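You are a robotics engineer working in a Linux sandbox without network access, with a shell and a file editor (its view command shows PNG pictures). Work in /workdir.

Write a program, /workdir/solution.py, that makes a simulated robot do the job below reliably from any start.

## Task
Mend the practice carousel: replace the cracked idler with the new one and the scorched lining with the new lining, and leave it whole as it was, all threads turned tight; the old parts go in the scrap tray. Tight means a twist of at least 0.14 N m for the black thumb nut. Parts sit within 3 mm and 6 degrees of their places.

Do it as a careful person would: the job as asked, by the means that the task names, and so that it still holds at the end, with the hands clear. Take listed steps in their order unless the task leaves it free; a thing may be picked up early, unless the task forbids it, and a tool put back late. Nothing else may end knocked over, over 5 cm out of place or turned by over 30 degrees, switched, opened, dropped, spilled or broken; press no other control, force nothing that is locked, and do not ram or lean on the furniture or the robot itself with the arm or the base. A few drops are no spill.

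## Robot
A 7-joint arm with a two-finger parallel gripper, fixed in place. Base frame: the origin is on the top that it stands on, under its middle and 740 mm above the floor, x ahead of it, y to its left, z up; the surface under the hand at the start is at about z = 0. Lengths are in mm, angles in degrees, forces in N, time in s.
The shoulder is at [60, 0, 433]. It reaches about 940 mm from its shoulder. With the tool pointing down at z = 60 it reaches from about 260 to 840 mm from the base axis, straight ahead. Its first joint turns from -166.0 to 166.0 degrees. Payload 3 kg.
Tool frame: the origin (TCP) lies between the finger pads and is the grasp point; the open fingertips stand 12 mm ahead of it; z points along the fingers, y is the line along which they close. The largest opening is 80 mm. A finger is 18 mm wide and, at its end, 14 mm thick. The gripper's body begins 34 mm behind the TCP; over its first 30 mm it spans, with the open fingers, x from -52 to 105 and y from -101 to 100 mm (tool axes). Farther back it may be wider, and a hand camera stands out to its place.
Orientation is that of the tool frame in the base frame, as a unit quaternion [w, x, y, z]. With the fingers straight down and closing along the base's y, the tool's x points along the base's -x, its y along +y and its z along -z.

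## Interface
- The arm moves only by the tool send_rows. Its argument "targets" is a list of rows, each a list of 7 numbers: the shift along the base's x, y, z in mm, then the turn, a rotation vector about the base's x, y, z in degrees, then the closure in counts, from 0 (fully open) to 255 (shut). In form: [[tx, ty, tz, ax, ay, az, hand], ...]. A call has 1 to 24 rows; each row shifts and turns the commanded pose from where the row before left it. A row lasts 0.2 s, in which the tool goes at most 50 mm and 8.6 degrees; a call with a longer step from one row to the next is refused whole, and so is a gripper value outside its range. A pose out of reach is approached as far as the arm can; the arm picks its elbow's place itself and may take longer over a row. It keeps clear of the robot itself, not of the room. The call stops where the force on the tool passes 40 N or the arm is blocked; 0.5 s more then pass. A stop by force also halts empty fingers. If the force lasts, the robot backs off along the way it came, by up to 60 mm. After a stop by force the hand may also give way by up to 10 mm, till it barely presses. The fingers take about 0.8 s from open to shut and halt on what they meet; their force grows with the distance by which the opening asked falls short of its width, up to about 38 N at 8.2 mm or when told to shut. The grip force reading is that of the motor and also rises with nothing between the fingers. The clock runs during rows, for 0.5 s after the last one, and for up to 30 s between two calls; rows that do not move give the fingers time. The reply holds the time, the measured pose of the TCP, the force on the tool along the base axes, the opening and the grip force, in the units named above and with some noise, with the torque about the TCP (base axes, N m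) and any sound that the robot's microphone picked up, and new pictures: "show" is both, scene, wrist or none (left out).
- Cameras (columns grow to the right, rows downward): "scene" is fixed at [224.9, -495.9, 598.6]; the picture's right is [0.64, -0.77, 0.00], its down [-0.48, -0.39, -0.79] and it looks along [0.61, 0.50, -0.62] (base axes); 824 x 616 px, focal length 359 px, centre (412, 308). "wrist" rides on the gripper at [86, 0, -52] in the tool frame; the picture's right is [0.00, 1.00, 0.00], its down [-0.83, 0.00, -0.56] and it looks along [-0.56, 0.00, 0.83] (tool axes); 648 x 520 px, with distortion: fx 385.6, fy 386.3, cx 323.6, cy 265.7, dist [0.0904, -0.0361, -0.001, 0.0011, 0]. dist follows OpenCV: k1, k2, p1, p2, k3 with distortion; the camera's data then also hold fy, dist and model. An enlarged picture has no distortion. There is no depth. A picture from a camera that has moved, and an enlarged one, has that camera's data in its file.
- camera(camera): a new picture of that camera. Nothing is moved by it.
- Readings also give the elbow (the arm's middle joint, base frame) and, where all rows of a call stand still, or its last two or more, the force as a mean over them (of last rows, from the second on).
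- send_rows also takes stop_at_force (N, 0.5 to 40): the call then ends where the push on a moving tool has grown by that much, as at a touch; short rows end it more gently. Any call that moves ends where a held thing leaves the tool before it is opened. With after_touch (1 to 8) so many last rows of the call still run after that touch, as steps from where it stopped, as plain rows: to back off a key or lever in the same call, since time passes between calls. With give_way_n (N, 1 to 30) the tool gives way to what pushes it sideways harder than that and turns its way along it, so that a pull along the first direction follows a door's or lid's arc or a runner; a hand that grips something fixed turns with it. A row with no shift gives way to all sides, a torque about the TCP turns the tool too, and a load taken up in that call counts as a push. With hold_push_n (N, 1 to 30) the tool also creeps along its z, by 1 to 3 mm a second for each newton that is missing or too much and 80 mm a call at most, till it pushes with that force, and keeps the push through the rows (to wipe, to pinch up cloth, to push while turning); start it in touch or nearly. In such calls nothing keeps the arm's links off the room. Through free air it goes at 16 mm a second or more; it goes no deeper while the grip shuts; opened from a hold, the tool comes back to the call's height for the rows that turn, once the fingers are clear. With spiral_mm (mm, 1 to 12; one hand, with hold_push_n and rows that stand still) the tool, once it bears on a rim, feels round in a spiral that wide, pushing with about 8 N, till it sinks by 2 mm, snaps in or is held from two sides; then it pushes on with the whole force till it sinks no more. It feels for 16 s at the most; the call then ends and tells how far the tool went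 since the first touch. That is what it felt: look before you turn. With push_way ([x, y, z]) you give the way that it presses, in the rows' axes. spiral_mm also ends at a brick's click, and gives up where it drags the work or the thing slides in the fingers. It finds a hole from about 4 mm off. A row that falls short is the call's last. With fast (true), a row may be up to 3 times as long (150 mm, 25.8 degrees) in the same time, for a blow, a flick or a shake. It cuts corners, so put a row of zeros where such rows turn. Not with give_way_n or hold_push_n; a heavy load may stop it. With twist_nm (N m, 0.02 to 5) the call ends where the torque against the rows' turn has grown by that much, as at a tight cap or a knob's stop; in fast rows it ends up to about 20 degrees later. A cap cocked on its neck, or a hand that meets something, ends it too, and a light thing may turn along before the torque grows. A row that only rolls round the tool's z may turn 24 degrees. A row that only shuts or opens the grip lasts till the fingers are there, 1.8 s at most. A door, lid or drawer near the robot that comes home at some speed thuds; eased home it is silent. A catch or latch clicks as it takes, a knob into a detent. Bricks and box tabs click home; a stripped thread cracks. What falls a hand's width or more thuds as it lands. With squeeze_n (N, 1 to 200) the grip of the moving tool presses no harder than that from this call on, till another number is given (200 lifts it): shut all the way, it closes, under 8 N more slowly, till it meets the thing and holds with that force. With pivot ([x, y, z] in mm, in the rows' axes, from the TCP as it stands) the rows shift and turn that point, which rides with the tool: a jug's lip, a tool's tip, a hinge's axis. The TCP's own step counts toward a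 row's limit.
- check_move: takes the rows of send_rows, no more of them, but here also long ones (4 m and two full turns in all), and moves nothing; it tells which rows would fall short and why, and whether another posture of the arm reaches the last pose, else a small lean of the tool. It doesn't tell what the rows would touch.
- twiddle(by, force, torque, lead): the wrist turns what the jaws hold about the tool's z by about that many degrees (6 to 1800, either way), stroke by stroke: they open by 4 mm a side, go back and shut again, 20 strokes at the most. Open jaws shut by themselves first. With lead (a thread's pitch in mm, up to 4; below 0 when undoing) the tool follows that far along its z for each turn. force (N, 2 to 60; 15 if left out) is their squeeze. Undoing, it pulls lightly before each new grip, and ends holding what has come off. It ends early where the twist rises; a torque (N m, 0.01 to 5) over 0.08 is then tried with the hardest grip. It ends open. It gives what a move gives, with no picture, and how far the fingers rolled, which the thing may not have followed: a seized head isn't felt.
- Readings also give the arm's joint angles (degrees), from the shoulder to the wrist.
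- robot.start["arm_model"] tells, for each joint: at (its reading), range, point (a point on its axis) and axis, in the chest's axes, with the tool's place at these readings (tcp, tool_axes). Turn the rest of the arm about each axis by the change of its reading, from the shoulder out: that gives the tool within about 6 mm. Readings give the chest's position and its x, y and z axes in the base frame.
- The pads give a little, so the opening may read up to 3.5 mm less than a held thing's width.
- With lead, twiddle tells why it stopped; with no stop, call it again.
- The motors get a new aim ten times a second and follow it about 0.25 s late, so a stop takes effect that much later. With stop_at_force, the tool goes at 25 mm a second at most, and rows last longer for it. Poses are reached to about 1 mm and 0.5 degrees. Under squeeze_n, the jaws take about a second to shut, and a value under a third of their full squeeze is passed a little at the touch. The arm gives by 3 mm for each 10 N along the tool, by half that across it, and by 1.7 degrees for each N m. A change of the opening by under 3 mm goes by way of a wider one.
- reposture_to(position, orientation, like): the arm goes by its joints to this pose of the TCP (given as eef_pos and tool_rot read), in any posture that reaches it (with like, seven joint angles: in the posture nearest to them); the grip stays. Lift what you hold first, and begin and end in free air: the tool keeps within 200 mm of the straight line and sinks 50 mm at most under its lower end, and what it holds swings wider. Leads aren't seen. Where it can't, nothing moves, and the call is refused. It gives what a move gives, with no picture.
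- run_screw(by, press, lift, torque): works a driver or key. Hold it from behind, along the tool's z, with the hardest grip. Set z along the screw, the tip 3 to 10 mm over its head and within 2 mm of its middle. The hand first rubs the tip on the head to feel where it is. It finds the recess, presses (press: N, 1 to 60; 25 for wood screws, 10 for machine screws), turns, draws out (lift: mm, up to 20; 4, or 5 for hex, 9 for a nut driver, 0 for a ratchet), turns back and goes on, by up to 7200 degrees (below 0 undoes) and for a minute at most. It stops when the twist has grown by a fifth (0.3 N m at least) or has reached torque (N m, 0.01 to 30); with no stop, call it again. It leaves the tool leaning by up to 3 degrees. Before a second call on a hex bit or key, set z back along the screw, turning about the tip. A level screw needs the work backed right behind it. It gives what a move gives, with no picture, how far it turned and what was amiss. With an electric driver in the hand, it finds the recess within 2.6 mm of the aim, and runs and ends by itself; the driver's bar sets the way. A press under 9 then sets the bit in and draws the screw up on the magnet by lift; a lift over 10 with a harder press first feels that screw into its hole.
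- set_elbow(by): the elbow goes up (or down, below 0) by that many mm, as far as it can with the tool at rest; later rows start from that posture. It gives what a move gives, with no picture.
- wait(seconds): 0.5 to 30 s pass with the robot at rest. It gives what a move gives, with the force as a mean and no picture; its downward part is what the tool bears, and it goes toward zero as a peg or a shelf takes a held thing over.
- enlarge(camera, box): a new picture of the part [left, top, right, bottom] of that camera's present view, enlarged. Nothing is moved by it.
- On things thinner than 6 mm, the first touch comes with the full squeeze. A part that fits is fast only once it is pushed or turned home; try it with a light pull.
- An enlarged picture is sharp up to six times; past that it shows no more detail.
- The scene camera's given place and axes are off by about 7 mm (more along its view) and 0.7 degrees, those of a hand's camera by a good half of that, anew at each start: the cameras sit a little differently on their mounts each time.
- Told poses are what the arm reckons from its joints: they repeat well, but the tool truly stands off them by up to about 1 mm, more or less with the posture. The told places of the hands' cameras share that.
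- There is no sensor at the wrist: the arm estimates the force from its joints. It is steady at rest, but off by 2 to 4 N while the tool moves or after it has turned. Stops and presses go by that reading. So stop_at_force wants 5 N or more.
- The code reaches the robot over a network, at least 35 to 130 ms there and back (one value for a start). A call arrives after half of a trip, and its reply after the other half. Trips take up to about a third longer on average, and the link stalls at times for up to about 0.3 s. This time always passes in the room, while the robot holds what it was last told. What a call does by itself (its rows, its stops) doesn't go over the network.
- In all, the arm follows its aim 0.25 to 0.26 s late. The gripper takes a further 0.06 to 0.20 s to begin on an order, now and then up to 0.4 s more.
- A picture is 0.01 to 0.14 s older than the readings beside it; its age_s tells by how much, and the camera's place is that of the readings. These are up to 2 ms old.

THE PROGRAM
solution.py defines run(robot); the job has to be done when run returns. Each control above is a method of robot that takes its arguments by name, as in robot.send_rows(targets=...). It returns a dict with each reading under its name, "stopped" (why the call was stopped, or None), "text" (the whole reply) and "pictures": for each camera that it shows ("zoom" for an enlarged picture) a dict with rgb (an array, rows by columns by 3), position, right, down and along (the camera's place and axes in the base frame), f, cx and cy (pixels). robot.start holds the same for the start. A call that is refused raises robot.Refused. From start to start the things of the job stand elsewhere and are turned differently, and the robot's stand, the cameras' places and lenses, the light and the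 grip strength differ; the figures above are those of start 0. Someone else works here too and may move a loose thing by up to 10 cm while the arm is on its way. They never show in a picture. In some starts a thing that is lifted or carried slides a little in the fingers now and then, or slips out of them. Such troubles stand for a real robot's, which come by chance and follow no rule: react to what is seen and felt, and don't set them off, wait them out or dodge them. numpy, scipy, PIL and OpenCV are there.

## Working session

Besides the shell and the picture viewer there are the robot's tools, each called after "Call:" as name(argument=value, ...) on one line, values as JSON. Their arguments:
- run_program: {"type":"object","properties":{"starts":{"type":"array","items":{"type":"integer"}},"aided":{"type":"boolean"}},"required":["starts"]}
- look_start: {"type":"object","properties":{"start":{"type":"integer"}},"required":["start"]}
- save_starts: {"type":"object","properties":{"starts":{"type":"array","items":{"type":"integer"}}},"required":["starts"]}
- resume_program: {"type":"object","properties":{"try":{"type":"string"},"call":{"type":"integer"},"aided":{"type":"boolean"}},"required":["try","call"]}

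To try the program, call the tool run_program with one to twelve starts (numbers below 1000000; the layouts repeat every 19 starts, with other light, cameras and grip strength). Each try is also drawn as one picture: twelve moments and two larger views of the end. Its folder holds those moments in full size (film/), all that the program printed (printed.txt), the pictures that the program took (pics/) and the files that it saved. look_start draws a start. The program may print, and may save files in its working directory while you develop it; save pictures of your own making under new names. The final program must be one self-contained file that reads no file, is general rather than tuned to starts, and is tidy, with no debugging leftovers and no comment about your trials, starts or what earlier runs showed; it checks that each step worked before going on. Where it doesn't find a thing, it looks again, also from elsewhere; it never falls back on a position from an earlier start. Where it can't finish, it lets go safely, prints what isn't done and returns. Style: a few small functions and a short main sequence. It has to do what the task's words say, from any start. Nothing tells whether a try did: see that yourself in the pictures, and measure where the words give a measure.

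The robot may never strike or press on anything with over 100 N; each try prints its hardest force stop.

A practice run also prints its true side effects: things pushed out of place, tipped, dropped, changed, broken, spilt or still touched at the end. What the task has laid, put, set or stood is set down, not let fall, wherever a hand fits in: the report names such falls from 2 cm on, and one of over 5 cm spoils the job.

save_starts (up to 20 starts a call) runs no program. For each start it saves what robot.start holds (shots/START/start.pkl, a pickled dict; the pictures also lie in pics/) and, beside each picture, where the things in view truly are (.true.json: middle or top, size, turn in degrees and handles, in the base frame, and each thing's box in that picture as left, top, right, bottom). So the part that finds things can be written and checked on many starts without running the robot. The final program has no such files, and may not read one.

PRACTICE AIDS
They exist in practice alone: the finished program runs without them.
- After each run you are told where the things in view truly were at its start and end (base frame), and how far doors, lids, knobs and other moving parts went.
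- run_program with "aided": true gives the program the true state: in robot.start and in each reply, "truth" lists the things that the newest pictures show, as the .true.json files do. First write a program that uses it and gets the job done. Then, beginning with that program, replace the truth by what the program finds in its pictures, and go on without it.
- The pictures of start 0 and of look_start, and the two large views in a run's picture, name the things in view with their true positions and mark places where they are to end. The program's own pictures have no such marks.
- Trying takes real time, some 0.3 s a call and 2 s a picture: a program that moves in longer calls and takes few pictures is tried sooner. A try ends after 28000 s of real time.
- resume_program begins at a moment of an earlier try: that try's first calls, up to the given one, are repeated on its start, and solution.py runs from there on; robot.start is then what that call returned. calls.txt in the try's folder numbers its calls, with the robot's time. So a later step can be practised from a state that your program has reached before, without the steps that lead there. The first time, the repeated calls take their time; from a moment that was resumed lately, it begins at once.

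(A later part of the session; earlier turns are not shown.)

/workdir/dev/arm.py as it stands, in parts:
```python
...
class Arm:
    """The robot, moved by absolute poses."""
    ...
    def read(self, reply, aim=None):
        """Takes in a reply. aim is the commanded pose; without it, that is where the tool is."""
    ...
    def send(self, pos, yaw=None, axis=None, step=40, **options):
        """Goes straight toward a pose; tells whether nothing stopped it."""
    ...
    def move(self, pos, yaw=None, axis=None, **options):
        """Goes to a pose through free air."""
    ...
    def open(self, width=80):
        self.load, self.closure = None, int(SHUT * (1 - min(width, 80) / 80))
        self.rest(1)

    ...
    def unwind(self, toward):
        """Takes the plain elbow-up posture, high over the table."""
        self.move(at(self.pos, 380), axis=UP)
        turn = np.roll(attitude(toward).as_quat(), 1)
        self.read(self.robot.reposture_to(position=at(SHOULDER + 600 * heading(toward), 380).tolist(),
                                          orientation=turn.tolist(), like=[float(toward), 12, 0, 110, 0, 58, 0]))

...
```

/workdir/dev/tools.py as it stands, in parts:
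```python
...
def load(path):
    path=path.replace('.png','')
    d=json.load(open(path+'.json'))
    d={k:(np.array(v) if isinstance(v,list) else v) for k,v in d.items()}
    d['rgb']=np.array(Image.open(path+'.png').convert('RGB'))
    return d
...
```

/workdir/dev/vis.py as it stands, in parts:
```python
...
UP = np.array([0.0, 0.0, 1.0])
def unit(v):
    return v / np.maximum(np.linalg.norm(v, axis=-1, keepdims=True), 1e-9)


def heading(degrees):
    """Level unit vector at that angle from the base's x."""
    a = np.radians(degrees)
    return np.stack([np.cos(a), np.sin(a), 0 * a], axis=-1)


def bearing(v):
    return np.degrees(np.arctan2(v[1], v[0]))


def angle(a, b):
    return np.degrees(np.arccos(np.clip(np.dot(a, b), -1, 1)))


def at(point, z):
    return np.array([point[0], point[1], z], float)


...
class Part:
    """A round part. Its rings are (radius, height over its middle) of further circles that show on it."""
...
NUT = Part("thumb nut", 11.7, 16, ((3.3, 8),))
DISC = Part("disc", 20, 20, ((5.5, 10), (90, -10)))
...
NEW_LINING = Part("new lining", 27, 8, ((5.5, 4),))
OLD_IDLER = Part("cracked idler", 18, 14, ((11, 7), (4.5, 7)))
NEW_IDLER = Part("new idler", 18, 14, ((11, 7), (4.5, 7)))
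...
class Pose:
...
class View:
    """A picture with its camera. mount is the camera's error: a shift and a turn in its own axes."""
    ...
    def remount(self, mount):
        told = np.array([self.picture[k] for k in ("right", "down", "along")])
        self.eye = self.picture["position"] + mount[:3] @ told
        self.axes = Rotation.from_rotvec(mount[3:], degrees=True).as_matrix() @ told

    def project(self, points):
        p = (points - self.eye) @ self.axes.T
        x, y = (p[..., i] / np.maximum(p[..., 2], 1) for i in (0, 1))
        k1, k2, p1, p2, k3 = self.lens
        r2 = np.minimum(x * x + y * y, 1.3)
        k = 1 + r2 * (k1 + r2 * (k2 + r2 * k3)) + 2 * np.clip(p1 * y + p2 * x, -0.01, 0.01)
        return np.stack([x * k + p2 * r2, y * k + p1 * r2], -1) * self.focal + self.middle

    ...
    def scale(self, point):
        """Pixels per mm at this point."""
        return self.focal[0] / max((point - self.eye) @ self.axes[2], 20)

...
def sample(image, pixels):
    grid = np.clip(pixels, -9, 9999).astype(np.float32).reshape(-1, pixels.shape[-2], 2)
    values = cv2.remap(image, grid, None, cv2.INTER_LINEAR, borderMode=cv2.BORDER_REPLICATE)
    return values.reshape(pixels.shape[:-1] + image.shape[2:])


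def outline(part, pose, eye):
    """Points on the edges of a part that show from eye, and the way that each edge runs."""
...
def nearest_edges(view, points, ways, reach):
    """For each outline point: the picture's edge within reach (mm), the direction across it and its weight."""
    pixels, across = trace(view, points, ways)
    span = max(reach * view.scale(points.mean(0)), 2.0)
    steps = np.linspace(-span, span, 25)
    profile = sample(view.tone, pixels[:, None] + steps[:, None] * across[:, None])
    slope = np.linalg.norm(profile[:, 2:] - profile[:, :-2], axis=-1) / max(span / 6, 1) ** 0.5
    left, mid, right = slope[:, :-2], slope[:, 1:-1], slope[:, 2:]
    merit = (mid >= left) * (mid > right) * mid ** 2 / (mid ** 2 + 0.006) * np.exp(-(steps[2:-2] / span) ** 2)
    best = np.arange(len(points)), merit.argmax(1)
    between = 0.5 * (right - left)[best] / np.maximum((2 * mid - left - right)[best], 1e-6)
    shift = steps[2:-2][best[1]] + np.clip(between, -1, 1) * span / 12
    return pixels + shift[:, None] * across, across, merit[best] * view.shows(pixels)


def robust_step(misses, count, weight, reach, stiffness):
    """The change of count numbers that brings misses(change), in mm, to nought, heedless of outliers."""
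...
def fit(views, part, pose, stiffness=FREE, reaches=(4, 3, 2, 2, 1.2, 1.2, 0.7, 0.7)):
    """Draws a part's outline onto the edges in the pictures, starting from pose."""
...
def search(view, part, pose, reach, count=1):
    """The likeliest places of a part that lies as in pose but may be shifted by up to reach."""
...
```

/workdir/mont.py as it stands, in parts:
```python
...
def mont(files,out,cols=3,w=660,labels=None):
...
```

```bash
cd /workdir && cat dev/arm.py && cat dev/collect.py && cat dev/tools.py && cat mont.py && cat dev/t1.py && nproc && free -g
```

```text
SHOULDER = np.array([60.0, 0.0, 433.0])
DOWN = Rotation.from_euler("y", 180, degrees=True)
SHUT = 255


class Setback(Exception):
    """A step didn't work; it may be tried again."""


def tipping(axis):
    """The least turn that takes the upright to axis."""
    return Rotation.from_rotvec(unit(np.cross(UP, axis)) * angle(UP, axis), degrees=True)


def attitude(yaw, axis=UP):
    """The tool's turn when it points down axis and its camera looks toward yaw."""
    return tipping(axis) * Rotation.from_euler("z", yaw, degrees=True) * DOWN


def outward(point):
    return bearing(point - SHOULDER)


def wrap(degrees, near=0.0):
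    return (degrees - near + 180) % 360 - 180 + near


class Arm:
    """The robot, moved by absolute poses."""

    def __init__(self, robot):
        self.robot, self.closure, self.load, self.mount = robot, 0, None, np.zeros(6)
        self.read(robot.start)

    def read(self, reply, aim=None):
        """Takes in a reply. aim is the commanded pose; without it, that is where the tool is."""
        self.reply, self.pos, self.width = reply, np.array(reply["eef_pos"], float), reply["width"]
        self.rot = Rotation.from_quat(np.roll(reply["tool_rot"], -1))
        axis = self.rot.apply(-UP)
        yaw = bearing((tipping(axis).inv() * self.rot).apply([-1, 0, 0]))
        yaw = wrap(yaw, outward(self.pos) - reply["joint angles"][6])
        self.aim, self.yaw, self.axis = aim or (self.pos, yaw, axis)
        if self.load and self.width < 4:
            part, self.load = self.load, None
            raise Setback(f"the {part.name} slipped out of the fingers")
        return reply

    def rows_to(self, pos, yaw, axis, step):
        turn = abs(yaw - self.yaw) + angle(axis, self.axis)
        count = int(max(np.linalg.norm(pos - self.aim) / step, turn / 8)) + 1
        turns = [attitude(self.yaw + s * (yaw - self.yaw), unit(self.axis + s * (axis - self.axis)))
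                 for s in np.linspace(0, 1, count + 1)]
        return [[*((pos - self.aim) / count).tolist(), *(b * a.inv()).as_rotvec(degrees=True).tolist(), self.closure]
                for a, b in zip(turns, turns[1:])]

    def send(self, pos, yaw=None, axis=None, step=40, **options):
        """Goes straight toward a pose; tells whether nothing stopped it."""
        aim = np.array(pos, float), self.yaw if yaw is None else yaw, self.axis if axis is None else axis
        rows = self.rows_to(*aim, step)
        for first in range(0, len(rows), 24):
            reply = self.robot.send_rows(targets=rows[first:first + 24], **options)
            if reply["stopped"] or "out of reach" in reply["text"]:
                self.read(reply)
                return False
        self.read(reply, aim)
        return True

    def move(self, pos, yaw=None, axis=None, **options):
        """Goes to a pose through free air."""
        for _ in range(3):
            if not self.send(pos, yaw, axis, **options):
                break
            if np.linalg.norm(self.pos - pos) < 1.8:
                return
            self.rest()
            if np.linalg.norm(self.pos - pos) < 1.3:
                return
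            self.aim = self.pos
        raise Setback(f"the arm didn't get to {np.round(pos)}: {self.reply['stopped'] or 'out of reach'}")

    def rest(self, rows=2, **options):
        reply = self.robot.send_rows(targets=[[0] * 6 + [self.closure]] * rows, **options)
        return self.read(reply, None if reply["stopped"] else (self.aim, self.yaw, self.axis))

    def open(self, width=80):
        self.load, self.closure = None, int(SHUT * (1 - min(width, 80) / 80))
        self.rest(1)

    def shut(self):
        self.closure = SHUT
        self.rest(2, squeeze_n=200)

    def unwind(self, toward):
        """Takes the plain elbow-up posture, high over the table."""
        self.move(at(self.pos, 380), axis=UP)
        turn = np.roll(attitude(toward).as_quat(), 1)
        self.read(self.robot.reposture_to(position=at(SHOULDER + 600 * heading(toward), 380).tolist(),
                                          orientation=turn.tolist(), like=[float(toward), 12, 0, 110, 0, 58, 0]))

    def look(self, point=None, size=0):
        """A picture from the wrist, taken at rest; with point, enlarged to size mm round that."""
        for _ in range(3):
            before = self.pos
            view = View(self.rest(1, show="wrist")["pictures"]["wrist"], self.mount)
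            if np.linalg.norm(self.pos - before) < 0.25:
                break
        return view

import pickle
np.set_printoptions(suppress=True,precision=2,linewidth=200)
def run(robot):
    a=Arm(robot); D=[]; T={}
    def upd(r):
        for t in r.get('truth',[]):
            if 'centre' in t:
                o=T.get(t['name'])
                if o and np.linalg.norm(np.array(o['centre'])-t['centre'])>3 and not(a.load and a.load.name==t['name']): print('MOVED',r.get('t'),o['centre'],t)
                T[t['name']]=t
    upd(robot.start)
    def shot(tag,P=None,rad=0):
        a.rest(2); p0=a.pos
        r=robot.camera(camera='wrist'); upd(r); pic=r['pictures']['wrist']
        D.append((tag,pic,dict(T),a.reply['eef_pos'],a.reply['tool_rot']))
        if P is not None:
            v=View(pic); u=v.project(np.array(P,float)); h=rad*v.scale(np.array(P,float))*np.array([1.25,1])
            box=[*np.maximum(u-h,0),*np.minimum(u+h,v.size)]
            r=robot.enlarge(camera='wrist',box=[int(x) for x in box]); upd(r)
            D.append((tag+'z',r['pictures']['zoom'],dict(T),a.reply['eef_pos'],a.reply['tool_rot']))
    try:
        c=np.array(T['black thumb nut']['centre']); b=outward(c)
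        a.unwind(b); print(a.reply['joint angles'])
        shot('high0')
        D.append(('scene',robot.camera(camera='scene')['pictures']['scene'],dict(T),None,None))
        a.move(a.aim,b-90); shot('high1')
        for i,y in enumerate((-90,0,90,180)):
            a.move(at(c,200 if i%2==0 else 175),b+y); shot('cal%d'%i,c if i<2 else None,30); print(a.reply['joint angles'])
        for part in (NEW_IDLER,NEW_LINING):
            p=np.array(T[part.name]['centre']); y=outward(p)
            q=p-max(0,apart(p,SHOULDER)-740)*heading(y)
            a.move(at(q,160),y,UP); shot(part.name+' far')
            p=np.array(T[part.name]['centre']); y=outward(p)
            q=p-max(0,apart(p,SHOULDER)-740)*heading(y)
            a.move(at(q,110),y,UP); shot(part.name,p,part.radius+20)
            p=np.array(T[part.name]['centre'])
            if apart(p,SHOULDER)>750 or apart(p,c)<215: 
                a.move(at(a.aim,160)); continue
            a.open(2*part.radius+16)
            a.send(p+[0,0,10],stop_at_force=6); a.shut(); a.load=part
            a.move(at(a.aim,160)); print('PICKED',part.name,a.width,a.reply['finger_force'])
            for q in (a.aim,at(c,160),[500,0,160],at(c,160)):
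                a.move(q,outward(np.array(q))); shot('hand '+part.name)
                t=T[part.name]; print('  held',a.rot.inv().apply(t['centre']-a.pos),t['tilt'],a.width)
            a.move(at(p,160),y); a.send(p+[0,0,8],stop_at_force=6); a.open(2*part.radius+16); a.move(at(p,160)); a.open()
    except Setback as e:
        print('SETBACK',e,a.reply['text'])
        shot('lost'); upd(robot.camera(camera='scene')); robot.wait(seconds=3); upd(robot.camera(camera='scene'))
    pickle.dump(D,open('data.pkl','wb'))
import json, numpy as np, cv2, sys
sys.path.insert(0,'/workdir')
from PIL import Image
from mont import mont
np.set_printoptions(suppress=True,precision=2,linewidth=200)
def load(path):
    path=path.replace('.png','')
    d=json.load(open(path+'.json'))
    d={k:(np.array(v) if isinstance(v,list) else v) for k,v in d.items()}
    d['rgb']=np.array(Image.open(path+'.png').convert('RGB'))
    return d
def draw(view,pts,im=None,col=(0,255,0),gamma=0.7):
    if im is None: im=(255*(view.picture['rgb']/255.)**gamma).astype(np.uint8).copy()
    for u,v in view.project(pts):
        if abs(u)<5000 and abs(v)<5000: cv2.circle(im,(int(round(u*16)),int(round(v*16))),16,col,-1,cv2.LINE_AA,4)
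    return im
import sys
from PIL import Image, ImageDraw
def mont(files,out,cols=3,w=660,labels=None):
    ims=[Image.open(f).convert('RGB') if isinstance(f,str) else Image.fromarray(f) for f in files]
    h=int(w*ims[0].size[1]/ims[0].size[0])
    rows=(len(ims)+cols-1)//cols
    M=Image.new('RGB',(cols*w,rows*h))
    for i,im in enumerate(ims):
        s=min(w/im.size[0],h/im.size[1])
        im=im.resize((int(im.size[0]*s),int(im.size[1]*s)),Image.LANCZOS)
        ImageDraw.Draw(im).text((4,4),labels[i] if labels else (files[i][-40:] if isinstance(files[i],str) else str(i)),fill=(0,255,255))
        M.paste(im,((i%cols)*w,(i//cols)*h))
    M.save(out)
if __name__=='__main__':
    mont(sys.argv[4:],sys.argv[1],int(sys.argv[2]),int(sys.argv[3]))
from tools import *
from vis import *
import time
C=[('007_start6/pics/114_zoom',CAP,[569.5,50.4,7]),('007_start6/pics/122_zoom',OLD_IDLER,[443,229.4,141.5]),('007_start6/pics/170_zoom',NEW_LINING,[660,180,22]),('007_start6/pics/173_zoom',NEW_IDLER,[766,203,14]),('007_start6/pics/176_zoom',NEW_IDLER,[766,203,14]),
('003_start6/pics/004_zoom',NUT,[400,230,108]),('003_start6/pics/003_wrist',DISC,[400,230,89]),('004_start6/pics/035_zoom',DISC,[400,230,89]),('003_start6/pics/021_wrist',NUT,[399,229.5,149]),('004_start6/pics/041_wrist',DISC,[400,229.6,144]),('006_start6/pics/080_wrist',OLD_LINING,[400,229.6,141]),('006_start6/pics/088_wrist',WHEEL,[400,230,52])]
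ims=[]
for f,part,c in C:
    v=View(load('/workdir/runs/'+f)); t=time.time()
    axes=[UP]+[unit(UP+0.4*heading(a)) for a in range(0,360,60)]
    ps=[fit([v],part,search(v,part,Pose(np.array(c,float),ax),20)[0],reaches=(3,2,2,1.2,1.2,.7,.7)) for ax in axes]
    p=max(ps,key=lambda p:p.score)
    print(f,p.centre,p.axis,round(angle(p.axis,UP),1),np.array([q.score for q in ps]),round(time.time()-t,2))
    pts,ways=outline(part,p,v.eye)
    found,across,w=nearest_edges(v,pts,ways,0.8)
    rel=pts-p.centre; h=rel@p.axis; rad=rel-h[:,None]*p.axis; r=np.linalg.norm(rad,axis=1)
    g=((v.project(pts+0.1*unit(rad))-v.project(pts))*across).sum(1)/0.1
    d=((found-v.project(pts))*across).sum(1)/g
    key=np.round(np.stack([r,h],1),1)
    print('    ',[(tuple(map(float,k)),round(float(np.median(d[(key==k).all(1)])),2)) for k in np.unique(key,axis=0) if (key==k).all(1).sum()>5])
    ims.append(draw(v,pts))
mont(ims,'/workdir/v/a.png',4,490)
2
               total        used        free      shared  buff/cache   available
Mem:               3           0           3           0           0           3
Swap:              0           0           0
```

View /workdir/start0/pics/000_scene.png

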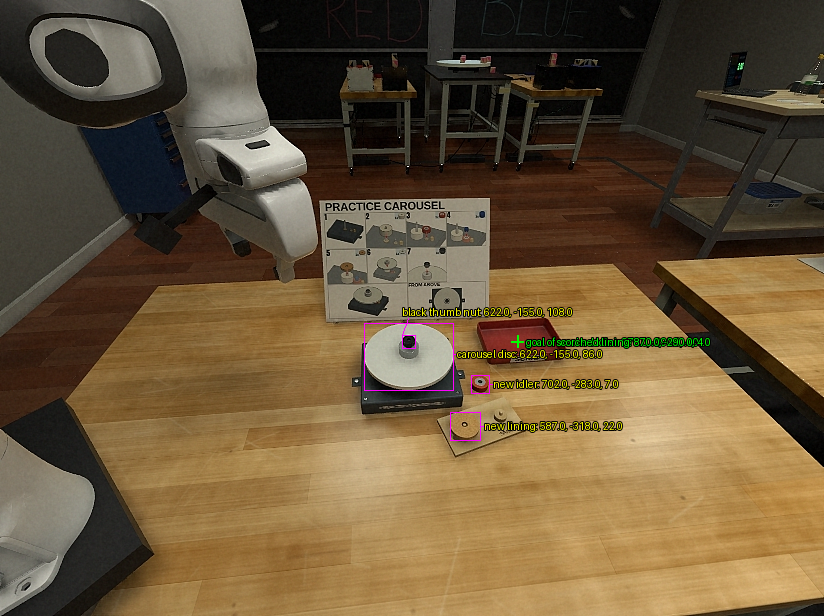

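```bash
cd /workdir && cat > dev/t2.py <<'E'
from tools import *
import pickle
D=pickle.load(open('/workdir/runs/012_start3/data.pkl','rb'))
print([d[0] for d in D])
mont([d[1]['rgb'] for d in D[:16]],'/workdir/v/a.png',4,480,[d[0] for d in D])
for k,t in D[-1][2].items(): print(t)
print({k:v for k,v in D[4][1].items() if k!='rgb'})
E
cd dev && python3 t2.py
```

```text
['high0', 'scene', 'high1', 'cal0', 'cal0z', 'cal1', 'cal1z', 'cal2', 'cal3', 'new idler far', 'new idler', 'new idlerz', 'hand new idler', 'hand new idler', 'hand new idler', 'hand new idler', 'new lining far', 'new lining', 'new liningz', 'hand new lining', 'hand new lining', 'hand new lining', 'hand new lining']
{'name': 'new idler', 'centre': [619.0, 153.0, 12.0], 'size': [36.0, 36.0, 14.0], 'yaw': 71.0, 'tilt': 19, 'foot_top_z': [-2.0, 27.0]}
{'name': 'new lining', 'centre': [351.0, 230.0, 146.0], 'size': [54.0, 54.0, 8.0], 'yaw': 50.0, 'tilt': 1, 'foot_top_z': [142.0, 150.0]}
{'name': 'carousel disc', 'centre': [350.0, 230.0, 86.0], 'size': [180.0, 180.0, 26.0], 'yaw': 0.0, 'tilt': 0, 'foot_top_z': [73.0, 99.0]}
{'name': 'black thumb nut', 'centre': [350.0, 230.0, 108.0], 'size': [24.0, 24.0, 16.0], 'yaw': 0.0, 'tilt': 0, 'foot_top_z': [100.0, 116.0]}
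{'name': 'leaflet', 'centre': [380.0, 504.0, 133.0], 'size': [420.0, 193.0, 265.0], 'yaw': 4.0, 'tilt': 0, 'foot_top_z': [0.0, 265.0]}
{'name': 'scrap tray', 'centre': [620.0, 310.0, 15.0], 'size': [180.0, 120.0, 30.0], 'yaw': 0.0, 'tilt': 0, 'foot_top_z': [0.0, 30.0]}
{'name': 'spares board', 'centre': [561.0, 85.0, 13.0], 'size': [150.0, 80.0, 25.0], 'yaw': 16.0, 'tilt': 0, 'foot_top_z': [0.0, 25.0]}
{'position': array([294.8, 296.9, 252.1]), 'right': array([ 0.78,  0.62, -0.  ]), 'down': array([ 0.51, -0.65,  0.56]), 'along': array([ 0.35, -0.44, -0.83]), 'f': 1459.4, 'cx': 311.4, 'cy': 344.6, 'age_s': 0.044}
```

View /workdir/v/a.png

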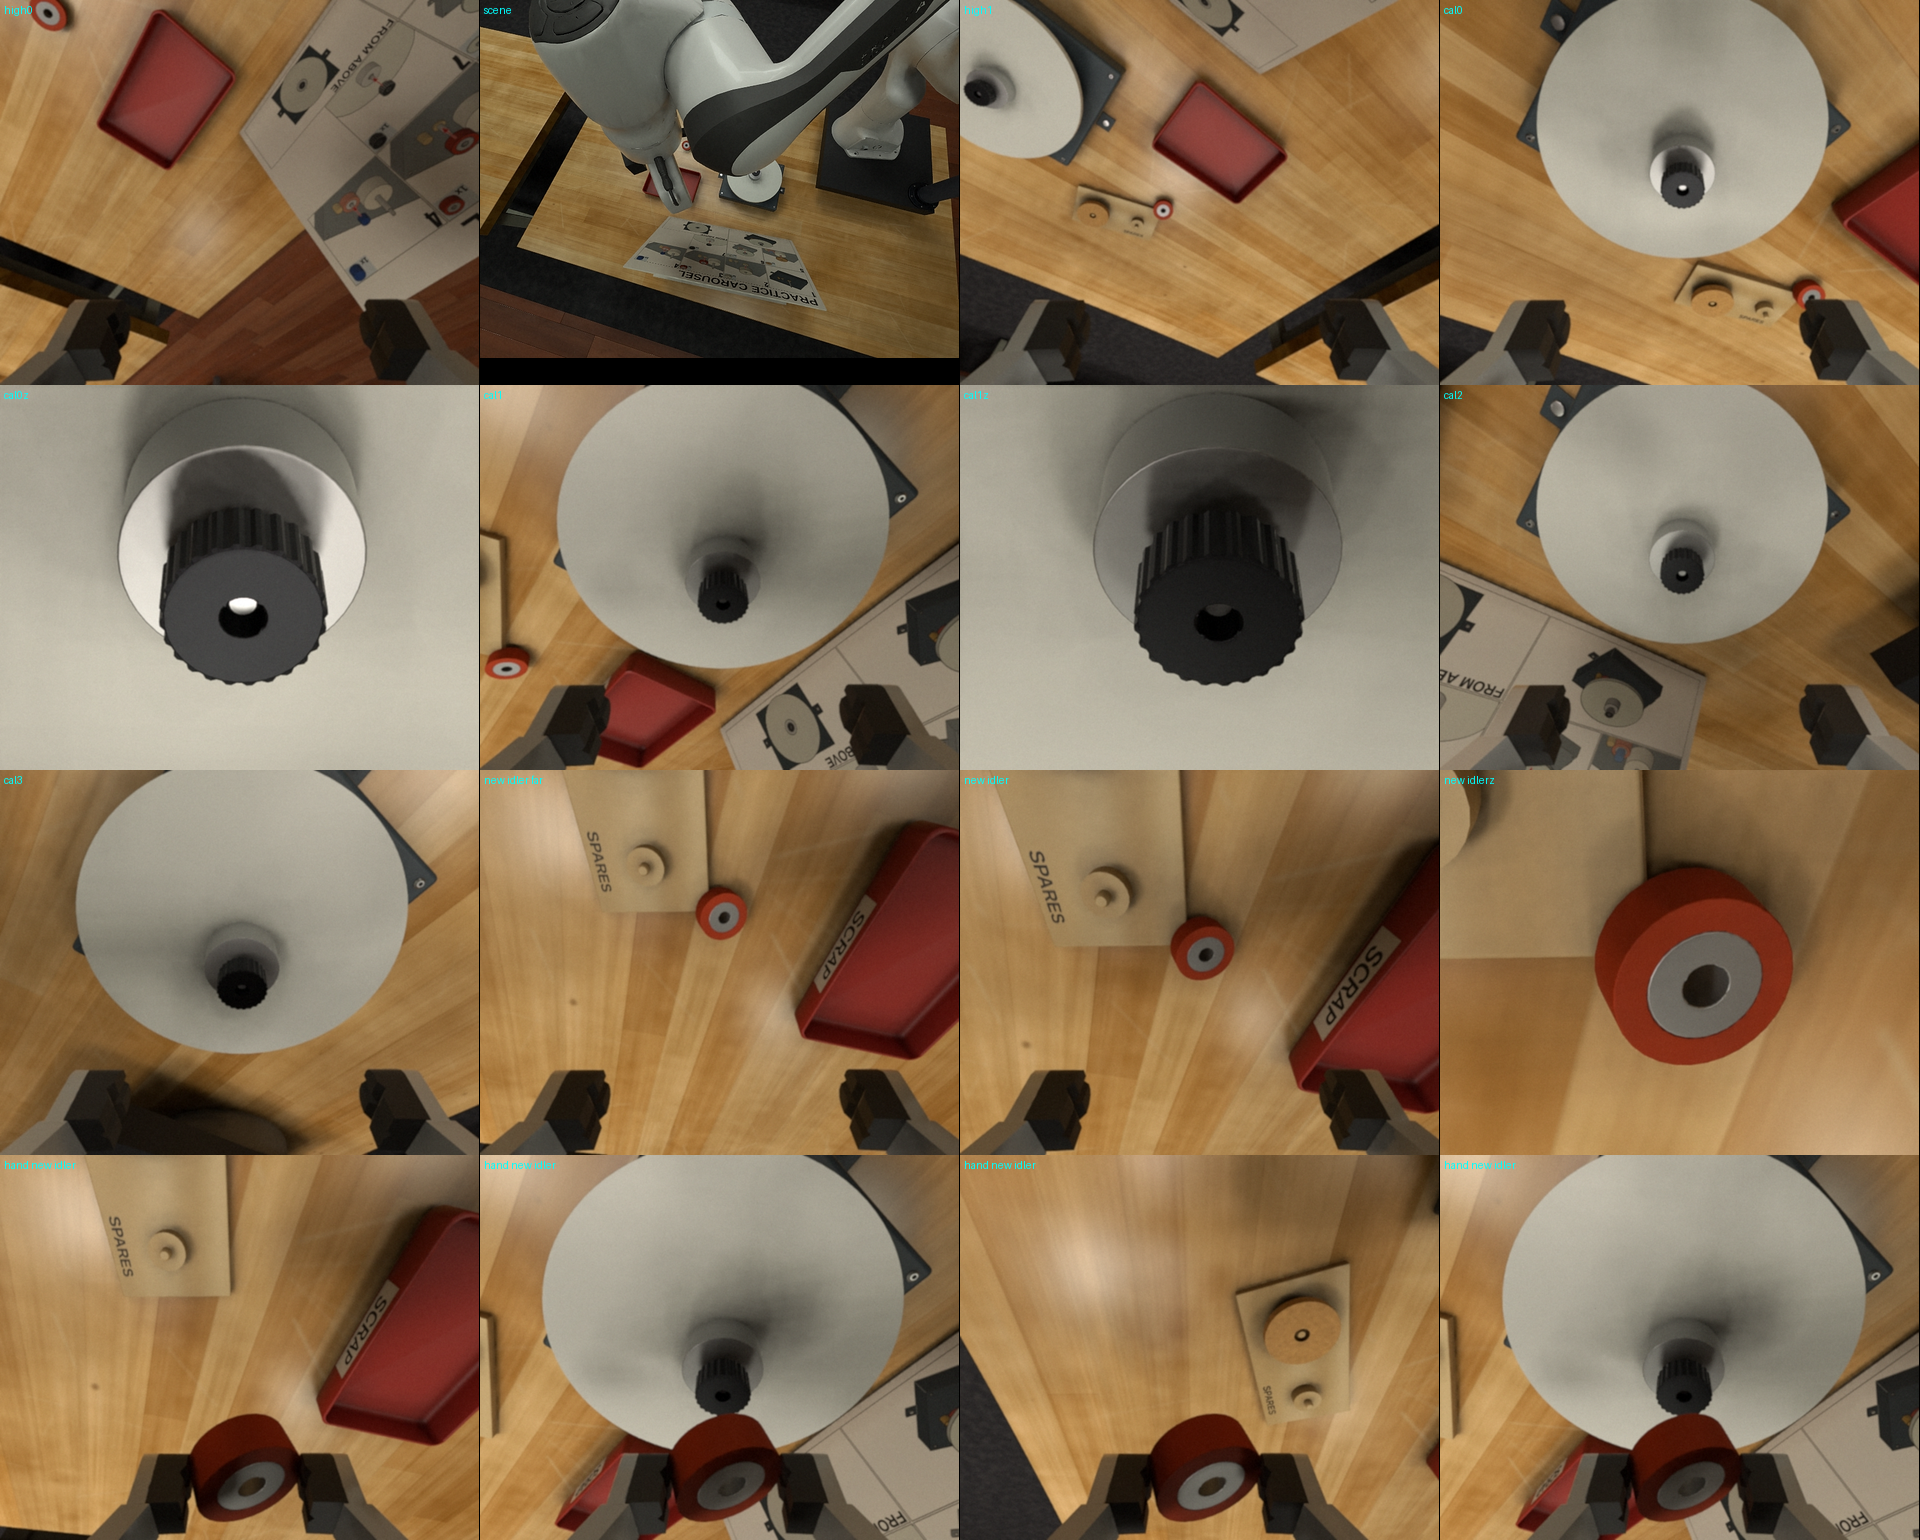

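```bash
cd /workdir/dev && sed -i 's/((11, 7), (4.5, 7))/((11.5, 7), (4.7, 7))/' vis.py && cat > t3.py <<'E'
from tools import *
from vis import *
import pickle,time
def calibrate(views,centre):
    parts=(DISC,NUT)
    poses=[Pose(at(centre,89),UP),Pose(at(centre,108),UP)]
    mount=np.zeros(6)
    # per view finds
    found=[[fit([v],DISC,search(v,DISC,poses[0],25)[0],(0.01,)*3+(1,)*3) for v in views]]
    found.append([fit([v],NUT,search(v,NUT,Pose(p.centre+19*UP,UP),6)[0],(0.01,0.01,1)+(1e9,)*3,(2,1.2,.7)) for v,p in zip(views,found[0])])
    for reach in (1.5,1.5,1,1,.7,.7):
        jobs=[]
        for i,part in enumerate(parts):
            for j,v in enumerate(views):
                pose=found[i][j] if found else poses[i]
                pts,ways=outline(part,pose,v.eye)
                e=nearest_edges(v,pts,ways,reach)
                pts=(pts-pose.centre)@tipping(pose.axis).as_matrix()
                jobs.append((v,i,pts,e))
        def misses(c):
            for v in views: v.remount(mount+c[:6])
            return np.concatenate([((v.project(pts+poses[i].centre+at(c[6+2*i:],0))-e[0])*e[1]).sum(1)/v.scale(poses[i].centre) for v,i,pts,e in jobs])
        c=robust_step(misses,10,np.concatenate([j[3][2] for j in jobs]),20 if found else reach,[0.001]*10)
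        found=None
        r=misses(c)
        mount=mount+c[:6]
        for i in (0,1): poses[i].centre=poses[i].centre+at(c[6+2*i:],0)
    return mount,poses,np.median(abs(r))
def tipping(axis):
    return Rotation.from_rotvec(unit(np.cross(UP, axis)) * angle(UP, axis), degrees=True)
if __name__=='__main__':
  M={}
  for s in (0,1,2,3,4,5,7,8,10,12,13,16):
    D=pickle.load(open(f'/workdir/runs/012_start{s}/data.pkl','rb'))
    P={d[0]:d for d in D}
    views=[View(P['cal%d'%i][1]) for i in range(4)]
    c=np.array(P['cal0'][2]['black thumb nut']['centre'])
    t=time.time()
    m,poses,r=calibrate(views,c+[5,-5,0])
    M[s]=m
    out=[]
    for part in (NEW_IDLER,NEW_LINING):
      for tag in (' far','','z'):
        if part.name+tag not in P: continue
        d=P[part.name+tag]; v=View(d[1],m); tc=np.array(d[2][part.name]['centre'])
        axes=[UP]+[unit(UP+0.4*heading(a)) for a in range(0,360,60)]
        p=max([fit([v],part,search(v,part,Pose(tc,ax),20)[0],reaches=(3,2,2,1.2,1.2,.7,.7)) for ax in axes],key=lambda p:p.score)
        out.append(f"{p.centre-tc} {angle(p.axis,UP):.0f}/{d[2][part.name]['tilt']} {p.score:.2f}")
    print(s,m,poses[0].centre[:2]-c[:2],poses[1].centre[:2]-c[:2],round(r,3))
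    print('   ',' | '.join(out[:3]));print('   ',' | '.join(out[3:]))
  pickle.dump(M,open('mounts.pkl','wb'))
E
time python3 t3.py
```

```text
0 [-14.38   4.52   0.9   -1.03  -5.15   7.46] [-1.37  0.78] [-1.23  0.66] 0.168
    [-0.36  0.89 -4.29] 0/0 0.95 | [ 0.35  0.71 -3.8 ] 1/0 0.97 | [-0.    0.71 -3.16] 1/0 0.96
    [-0.94  0.7  -3.79] 1/0 0.87 | [-0.73  0.96 -2.59] 1/0 0.87 | [-0.77  0.95 -2.4 ] 1/0 0.91
1 [ 6.01 -2.38 -1.15 -1.57  1.75 -2.98] [ 1.43 -0.06] [ 1.33 -0.03] 0.163
    [ 1.87 -0.01 -3.23] 1/0 0.95 | [ 2.72  0.02 -2.98] 0/0 0.92 | [ 2.47 -0.06 -2.61] 1/0 0.91
    [ 1.96 -0.79 -3.64] 1/0 0.85 | [ 2.4  -0.67 -2.9 ] 1/0 0.85 | [ 1.96 -0.72 -1.99] 1/0 0.89
2 [ 2.55  4.68  0.63 -0.89  1.98 -2.72] [1.13 0.05] [0.99 0.31] 0.168
    [ 5.63 -3.97 -7.49] 2/0 0.93 | [ 6.36 -4.01 -6.66] 1/0 0.95 | [ 3.66 -4.39 -4.23] 0/0 0.97
    [ 1.7  -0.67 -4.92] 2/0 0.85 | [ 1.95 -0.48 -3.41] 0/0 0.85 | [ 1.54 -0.58 -2.52] 0/0 0.88
3 [ 6.24  0.08  4.77 -0.9   3.07 -4.83] [-1.8  -0.46] [-1.71 -0.41] 0.169
    [-0.65  0.1  -5.51] 18/19 0.94 | [ 0.35  0.34 -4.42] 18/19 0.95 | [-0.2   0.18 -3.16] 19/19 0.96
    [-0.16  0.06 -4.81] 1/0 0.84 | [ 0.74  0.22 -3.99] 0/0 0.85 | [ 0.15  0.2  -2.84] 1/0 0.88
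4 [ 3.68  2.02  1.56 -0.88  1.58 -2.59] [ 0.91 -1.38] [ 0.88 -1.31] 0.161
    [ 2.18 -1.46 -4.64] 17/18 0.95 | [ 2.78 -1.44 -3.29] 18/18 0.96 | [ 2.44 -1.42 -2.65] 19/18 0.97
    
5 [-5.98  2.28  1.1  -0.86 -2.88  3.63] [-0.87  0.91] [-1.18  0.74] 0.173
    [ 1.38  3.1  -5.73] 2/0 0.95 | [ 1.41  2.6  -4.21] 1/0 0.95 | [ 1.01  2.41 -3.57] 1/0 0.95
    [-0.12  1.47 -4.16] 1/0 0.88 | [ 0.29  1.54 -2.83] 1/0 0.90 | [ 0.16  1.45 -2.4 ] 1/0 0.92
7 [ 2.7   2.56  7.93 -1.19 -0.51  0.73] [-1.43  1.12] [-1.43  1.05] 0.162
    [-0.87  0.99 -4.13] 0/0 0.96 | [ 0.19  1.47 -3.73] 0/0 0.97 | [-0.22  1.33 -3.05] 1/0 0.97
    [ 0.03  0.83 -3.85] 0/0 0.89 | [ 0.14  1.   -2.62] 1/0 0.89 | [-0.    1.02 -2.33] 1/0 0.92
8 [ 7.33  2.83 -3.28 -1.06  3.08 -4.54] [0.74 0.27] [0.71 0.27] 0.168
    [ 3.99 -2.87 -6.93] 25/25 0.93 | [ 5.28 -2.51 -6.83] 25/25 0.92 | [ 3.22 -2.94 -4.02] 25/25 0.95
    [ 2.53  0.49 -4.88] 1/0 0.83 | [ 3.15  0.36 -3.2 ] 0/0 0.86 | [ 2.72  0.28 -2.26] 1/0 0.88
10 [-2.32  4.11  9.73 -0.3   0.29 -0.11] [ 1.01 -0.94] [ 1.1 -0.7] 0.152
    [ 1.62 -0.76 -3.96] 0/0 0.97 | [ 2.13 -0.53 -3.11] 0/0 0.97 | [ 1.9  -0.56 -2.7 ] 1/0 0.96
    [ 1.87 -0.67 -3.44] 0/0 0.90 | [ 2.22 -0.69 -2.61] 1/0 0.89 | [ 1.99 -0.79 -2.17] 1/0 0.89
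12 [ 8.24  5.01  0.88 -0.83  2.72 -3.13] [-0.67  0.76] [-0.66  0.83] 0.166
    [ 0.38  1.12 -3.4 ] 1/0 0.97 | [ 1.13  0.89 -3.13] 1/0 0.97 | [ 0.9   0.86 -2.57] 1/0 0.96
    [ 0.08  0.3  -3.03] 0/0 0.89 | [ 0.68  0.37 -2.43] 0/0 0.89 | [ 0.53  0.33 -2.16] 1/0 0.91
13 [-7.02  4.58 -2.67 -0.96 -2.48  3.3 ] [-0.88 -0.34] [-1.03 -0.36] 0.168
    [ 0.94  0.99 -5.98] 18/19 0.96 | [ 1.29  0.66 -4.82] 19/19 0.95 | [ 0.8   0.5  -3.71] 19/19 0.96
    
16 [ 9.66 -1.89 -6.47 -1.09  2.46 -3.32] [-1.4  -0.35] [-1.56 -0.41] 0.189
    [ 0.16 -0.41 -4.58] 17/19 0.94 | [ 0.63 -0.69 -3.75] 18/19 0.92 | [ 0.06 -0.87 -2.56] 19/19 0.93
    
real	0m18.428s
user	0m18.373s
sys	0m0.204s
```

```bash
cd /workdir/dev && cat > t4.py <<'E'
from t3 import *
M=pickle.load(open('mounts.pkl','rb'))
import matplotlib; matplotlib.use('Agg')
import matplotlib.pyplot as plt
E
python3 t4.py; cat > t4.py <<'E'
from t3 import *
M=pickle.load(open('mounts.pkl','rb'))
R={}
ims=[]
for s in M:
    D=pickle.load(open(f'/workdir/runs/012_start{s}/data.pkl','rb'))
    P={d[0]:d for d in D}
    views=[View(P['cal%d'%i][1]) for i in range(4)]
    c=np.array(P['cal0'][2]['black thumb nut']['centre'])
    PL=Part('plate',90,6)
    o=[]
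    for v in views:
        p=fit([v],PL,search(v,PL,Pose(at(c,76),UP),25)[0])
        pts,ways=outline(PL,p,v.eye); f,a,w=nearest_edges(v,pts,ways,1)
        r=((v.project(pts)-f)*a).sum(1)[w>0.5]
        o.append([p.centre[2],*np.degrees(np.cross(p.axis,UP)@v.axes.T)[:1],np.median(abs(r))])
    print(s,np.array(o).T.ravel())
    if s in (0,3):
        v=views[1]; im=v.picture['rgb']
        ims+= [cv2.resize(im[y:y+48,x:x+60],None,fx=8,fy=8,interpolation=cv2.INTER_CUBIC) for x,y in (v.project(at(c,79)+90*heading(np.array([outw+bearing(c-[60,0,0]) for outw in (0,90,-130)])))-[30,24]).astype(int).clip(0)]
mont(ims,'/workdir/v/a.png',3,480)
E
python3 t4.py
```

```text
0 [76.19 75.84 75.96 76.22  0.46  0.49  0.37  0.7   0.13  0.14  0.11  0.11]
1 [79.53 79.57 79.71 79.39  0.65  0.88  0.78  0.76  0.1   0.18  0.13  0.14]
2 [75.94 75.55 75.85 75.57  0.15  0.3  -0.19  0.1   0.16  0.16  0.11  0.13]
3 [81.64 81.73 81.91 81.84 -0.29 -0.09 -0.13 -0.05  0.11  0.19  0.13  0.14]
4 [77.89 77.96 78.04 77.86  0.06  0.06  0.05  0.01  0.12  0.16  0.11  0.12]
5 [77.08 77.14 77.63 77.77  0.14  0.37  0.1  -0.02  0.13  0.11  0.12  0.15]
7 [83.2  83.23 83.39 83.34  0.26  0.49  0.35  0.37  0.13  0.12  0.1   0.1 ]
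8 [74.21 73.8  73.98 73.79 -0.06  0.4   0.17  0.06  0.14  0.14  0.15  0.12]
10 [82.51 82.27 82.81 82.37 -0.37 -0.33 -0.37 -0.25  0.12  0.13  0.12  0.13]
12 [75.38 75.4  75.68 75.25  0.02  0.04  0.17  0.21  0.12  0.13  0.12  0.15]
13 [73.23 72.92 73.09 73.2   0.15  0.34  0.16  0.24  0.13  0.11  0.11  0.13]
16 [73.89 73.91 74.26 73.91  0.22  0.51  0.37  0.39  0.13  0.14  0.1   0.16]Traceback (most recent call last):
  File "/workdir/dev/t4.py", line 3, in <module>
    import matplotlib; matplotlib.use('Agg')
    ^^^^^^^^^^^^^^^^^
ModuleNotFoundError: No module named 'matplotlib'
```

View /workdir/v/a.png

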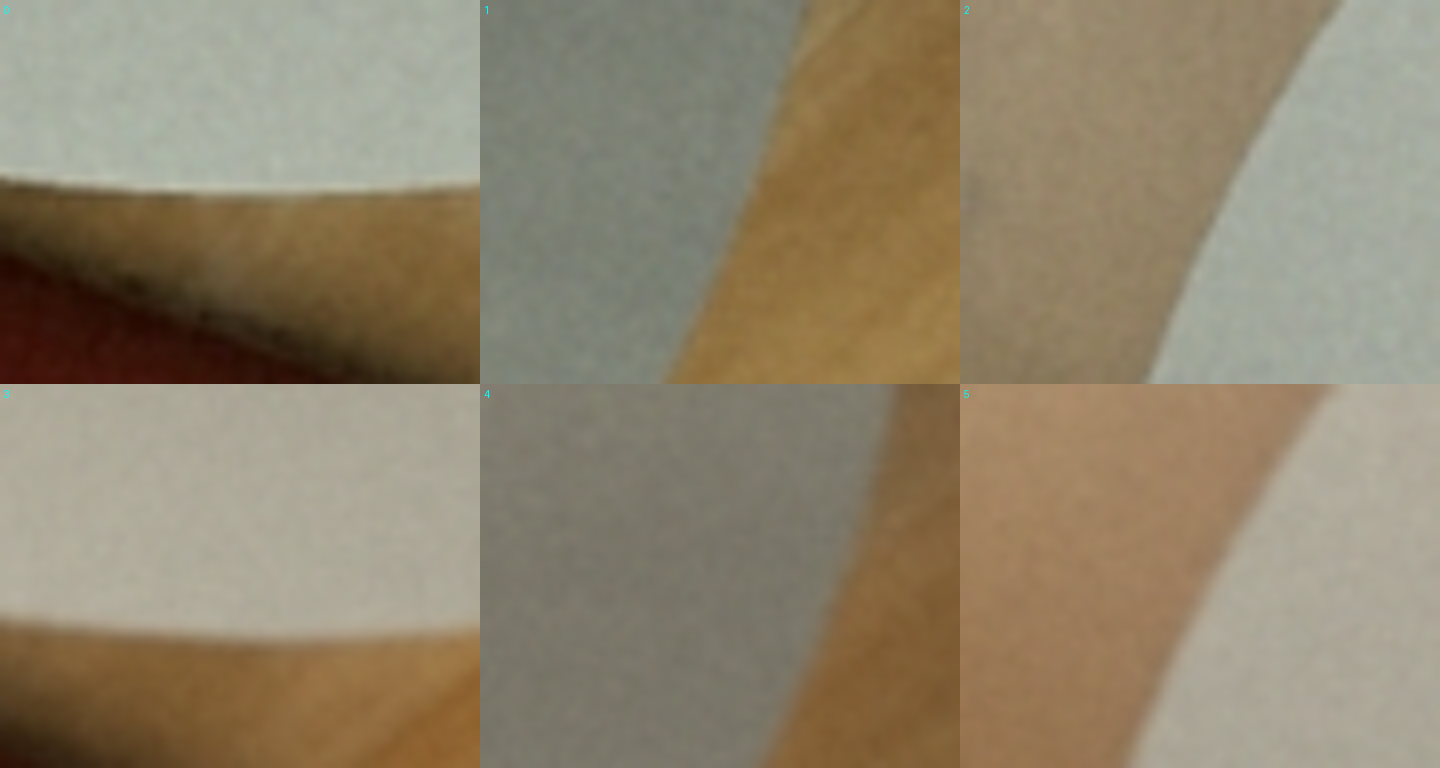

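```bash
cd /workdir/dev && python3 - <<'E'
s=open('vis.py').read()
s=s.replace("""    profile = sample(view.tone, pixels[:, None] + steps[:, None] * across[:, None])
""","""    profile = sample(view.rgb, pixels[:, None] + steps[:, None] * across[:, None])
    profile /= profile.mean(1, keepdims=True) + 20
""")
open('vis.py','w').write(s)
E
cat > t5.py <<'E'
from t3 import *
from scipy.optimize import least_squares
from scipy.sparse import lil_matrix
S=(0,1,2,3,4,5,7,8,10,12,13,16)
J=[];keys={}
base={}
for si,s in enumerate(S):
    D=pickle.load(open(f'/workdir/runs/012_start{s}/data.pkl','rb'))
    P={d[0]:d for d in D}
    c=np.array(P['cal0'][2]['black thumb nut']['centre'])
    def add(v,part,pose,oi,tc):
        base[si,oi]=tc
        pts,ways=outline(part,pose,v.eye); e=nearest_edges(v,pts,ways,1.0)
        rel=(pts-pose.centre)@tipping(pose.axis).as_matrix()
        key=np.round(np.stack([np.hypot(rel[:,0],rel[:,1]),rel[:,2]],1),1)
        for k in np.unique(key,axis=0):
            m=(key==k).all(1)&(e[2]>0.3)
            if m.sum()<5: continue
            ki=keys.setdefault((part.name,*map(float,k)),len(keys))
            J.append((si,oi,ki,v,rel[m][::2],e[0][m][::2],e[1][m][::2]))
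    for tag in ('cal0','cal1','cal2','cal3','cal0z','cal1z'):
        v=View(P[tag][1])
        if tag[-1]!='z': p=fit([v],DISC,search(v,DISC,Pose(at(c,89),UP),25)[0],(0.01,)*3+(1,)*3); P[tag+'p']=p
        else: p=fit([v],DISC,P[tag[:-1]+'p'],(0.01,0.01,1)+(1e9,)*3,(1.5,1,.7))
        add(v,DISC,p,0,at(c,89))
        p=fit([v],NUT,search(v,NUT,Pose(p.centre+19*UP,UP),6)[0],(0.01,0.01,1)+(1e9,)*3,(2,1.2,.7))
        add(v,NUT,p,1,at(c,108)); v.rgb=v.tone=None
    for oi,part in ((2,NEW_IDLER),(3,NEW_LINING)):
      for tag in (' far','','z'):
        if part.name+tag not in P: continue
        d=P[part.name+tag]; v=View(d[1]); tc=np.array(d[2][part.name]['centre'])
        if d[2][part.name]['tilt']>0: continue
        add(v,part,fit([v],part,search(v,part,Pose(tc,UP),20)[0]),oi,tc); v.rgb=v.tone=None
N=15; n0=N*len(S)
K=list(keys)
def res(x):
    out=[]
    for si,oi,ki,v,rel,f,a in J:
        y=x[si*N:si*N+N]; v.remount(y[:6]); dr,dh=x[n0+2*ki:n0+2*ki+2]
        pts=base[si,oi]+at(y[6+2*oi:],y[14])+rel+unit(rel*[1,1,0])*dr+UP*dh
        out.append(((v.project(pts)-f)*a).sum(1)/v.scale(base[si,oi]))
    pr=np.concatenate([np.tile([.05]*3+[.5]*3+[.01]*8+[.3],len(S)),np.tile([.1,.1],len(K))])
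    pr[n0+2*keys[('new idler',18,7)]+1]=100
    return np.concatenate(out),x*pr
x=np.zeros(n0+2*len(K))
rows=np.concatenate([[j[0]]*len(j[4]) for j in J]); rk=np.concatenate([[j[2]]*len(j[4]) for j in J])
for sp in (10,3,1,.3,.2,.15):
    r,p=res(x); A=np.zeros((len(r),len(x)),np.float32); pr=res(np.ones_like(x))[1]
    for i in range(N):
        d=np.zeros_like(x); d[i:n0:N]=.01; A[np.arange(len(r)),rows*N+i]=(res(x+d)[0]-r)/.01
    for i in range(2):
        d=np.zeros_like(x); d[n0+i::2]=.01; A[np.arange(len(r)),n0+rk*2+i]=(res(x+d)[0]-r)/.01
    A=A.astype(float); dx=0*x
    for _ in range(4):
        w=1/(1+((r+A@dx)/sp)**2)**2
        dx=-np.linalg.solve(A.T@(A*w[:,None])+np.diag(pr**2),A.T@(w*r)+pr*p)
    x+=dx
r,_=res(x)
print(x[:n0].reshape(-1,N)); print(x[:n0].reshape(-1,N).mean(0))
for k,i in keys.items(): print(k,x[n0+2*i:n0+2*i+2],round(np.median(abs(r[rk==i])),3),(rk==i).sum())
pickle.dump({s:x[i*N:i*N+6] for i,s in enumerate(S)},open('mounts_ref.pkl','wb'))
E
time python3 t5.py
```

```text
[[-1.39  0.98 -0.71 -0.35 -0.16 -0.1  -1.23  0.83 -1.16  0.81 -2.09  1.21 -1.89  1.18 -0.24]
 [ 0.61 -5.6  -2.08 -0.76 -0.18 -0.04  1.35 -0.13  1.41 -0.11  0.36 -0.4   0.76 -0.79 -0.08]
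 [-2.07  2.26 -0.32 -0.26  0.16  0.06  1.07  0.1   1.04  0.15 -0.84  0.09  0.33 -0.64 -0.26]
 [-2.14 -3.89  3.19  0.12 -0.11 -0.14 -1.87 -0.42 -1.69 -0.42  0.    0.   -1.89 -0.04 -0.  ]
 [-0.35 -1.26  0.48 -0.03  0.01 -0.12  1.   -1.31  1.01 -1.44  0.    0.    0.    0.   -0.13]
 [ 1.11 -0.65 -0.02 -0.08 -0.23 -0.1  -0.81  1.03 -0.91  0.85 -1.19  0.21 -0.91  1.06 -0.1 ]
 [ 3.45 -0.23  6.69 -0.4  -0.16  0.07 -1.46  1.18 -1.34  1.11 -2.49  0.71 -1.3   0.43 -0.02]
 [-0.79 -0.93 -4.42 -0.13  0.08  0.04  0.91  0.3   0.97  0.27  0.    0.    1.37  0.16 -0.22]
 [-2.82  1.78  8.51  0.35  0.11  0.08  0.99 -0.92  0.9  -0.95 -0.13 -0.91  0.82 -1.13  0.  ]
 [ 2.56  1.59 -0.45 -0.01  0.49  0.31 -0.6   0.78 -0.61  0.78 -1.23  0.96 -0.83  0.32 -0.16]
 [-0.97  1.33 -3.73 -0.19 -0.18 -0.12 -0.9  -0.34 -0.85 -0.46  0.    0.    0.    0.   -0.31]
 [ 3.14 -4.87 -7.47 -0.42  0.19  0.22 -1.34 -0.3  -1.37 -0.37  0.    0.    0.    0.   -0.2 ]]
[ 0.03 -0.79 -0.03 -0.18  0.    0.01 -0.24  0.07 -0.22  0.02 -0.63  0.16 -0.29  0.05 -0.14]
('disc', 5.5, 10.0) [-0.01  0.41] 0.368 382
('disc', 20.0, 10.0) [-0.16 -1.19] 0.191 1213
('disc', 90.0, -10.0) [0.27 0.28] 0.098 2999
('thumb nut', 3.3, 8.0) [ 0.17 -1.75] 0.109 947
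('thumb nut', 11.7, -8.0) [ 0.03 -2.46] 0.285 391
('thumb nut', 11.7, 8.0) [ 0.26 -1.53] 0.168 1826
('disc', 20.0, -10.0) [0.05 0.65] 0.06 284
('new idler', 4.7, 7.0) [-0.08 -0.02] 0.076 357
('new idler', 11.5, 7.0) [-0.27 -0.02] 0.058 567
('new idler', 18.0, -7.0) [-0.21  0.49] 0.06 294
('new idler', 18.0, 7.0) [-0.28 -0.  ] 0.073 669
('new lining', 5.5, 4.0) [ 0.02 -1.28] 0.073 486
('new lining', 27.0, -4.0) [-0.02 -0.94] 0.059 330
('new lining', 27.0, 4.0) [-0.07 -1.37] 0.053 738
real	0m13.206s
user	0m13.780s
sys	0m0.689s
```

```bash
cd /workdir && cat > dev/probe.py <<'E'

def run(robot):
    a=Arm(robot); a.unwind(0); a.open(24)
    P=np.array([480,-20,0.])
    out=[]
    for name,yaw,leans in (('cam down',0,(0,15,25,35,45)),('back down',180,(25,35,45,55,65,75)),('side down',90,(15,25))):
        a.move(at(P,150),yaw,UP)
        for l in leans:
            ax=np.array([-np.sin(np.radians(l)),0,np.cos(np.radians(l))])
            try:
                a.move(at(P,110),yaw,ax)
                a.send(at(P,0),stop_at_force=6,step=4)
                out.append((name,l,round(float(a.pos[2]),1)))
                a.move(at(P,110))
            except Setback as e: out.append((name,l,str(e)))
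    print(out)
E
cat dev/vis.py dev/arm.py dev/probe.py > solution.py
python3 - <<'E'
import json,glob,numpy as np
for s in range(19):
    T={}
    for f in glob.glob(f'/workdir/shots/{s}/pics/*.true.json'):
        d=json.load(open(f))
        for t in (d if isinstance(d,list) else d.get('things',[])):
            if 'centre' in t: T[t['name']]=t
    if 'carousel disc' not in T: print(s,list(T)); continue
    c=np.array(T['carousel disc']['centre'][:2]); y=np.radians(T['carousel disc']['yaw']); R=np.array([[np.cos(y),np.sin(y)],[-np.sin(y),np.cos(y)]])
    print(s,c,*[f"{n.split()[-1]} {np.round(R@(np.array(T[n]['centre'][:2])-c)).astype(int)} {T[n]['yaw']:.0f}" for n in ('leaflet','scrap tray','spares board','new idler') if n in T])
E
```

```text
0 [ 622. -155.] idler [147 -34] 14
1 [400. 130.] leaflet [  0 273] -5 tray [270  80] 0 idler [137 -24] -77
2 [500. 180.] leaflet [-60 230] -2 idler [372 -18] -148
3 [350. 230.] leaflet [ 30 274] 4 idler [269 -77] 72
4 [450. 330.] idler [ 282 -168] -121
5 [500. 280.] idler [ 305 -139] -107
6 [400. 230.] idler [366 -27] -3
7 [400. 280.] board [ 231 -106] -8 idler [377 -97] 38
8 [450. 280.] idler [361 -76] -178
9 [550. 280.] idler [ 250 -154] -154
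10 [400. 230.] leaflet [ -8 291] 3 idler [ 297 -157] 172
11 [400. 280.] idler [  93 -125] 178
12 [400. 180.] idler [ 352 -130] -115
13 [450. 180.] tray [270  80] 0 board [ 190 -139] 15 idler [223 -80] 117
14 [500. 180.] idler [  67 -133] -53
15 [450. 330.] leaflet [-77 273] 4 idler [143 -54] 139
16 [450. 280.] board [ 225 -115] 28 idler [227 -58] 101
17 [550. 280.] leaflet [-102  242] 1 idler [ 106 -124] -67
18 [450. 280.] leaflet [-105  235] 0 idler [ 329 -141] 50
```

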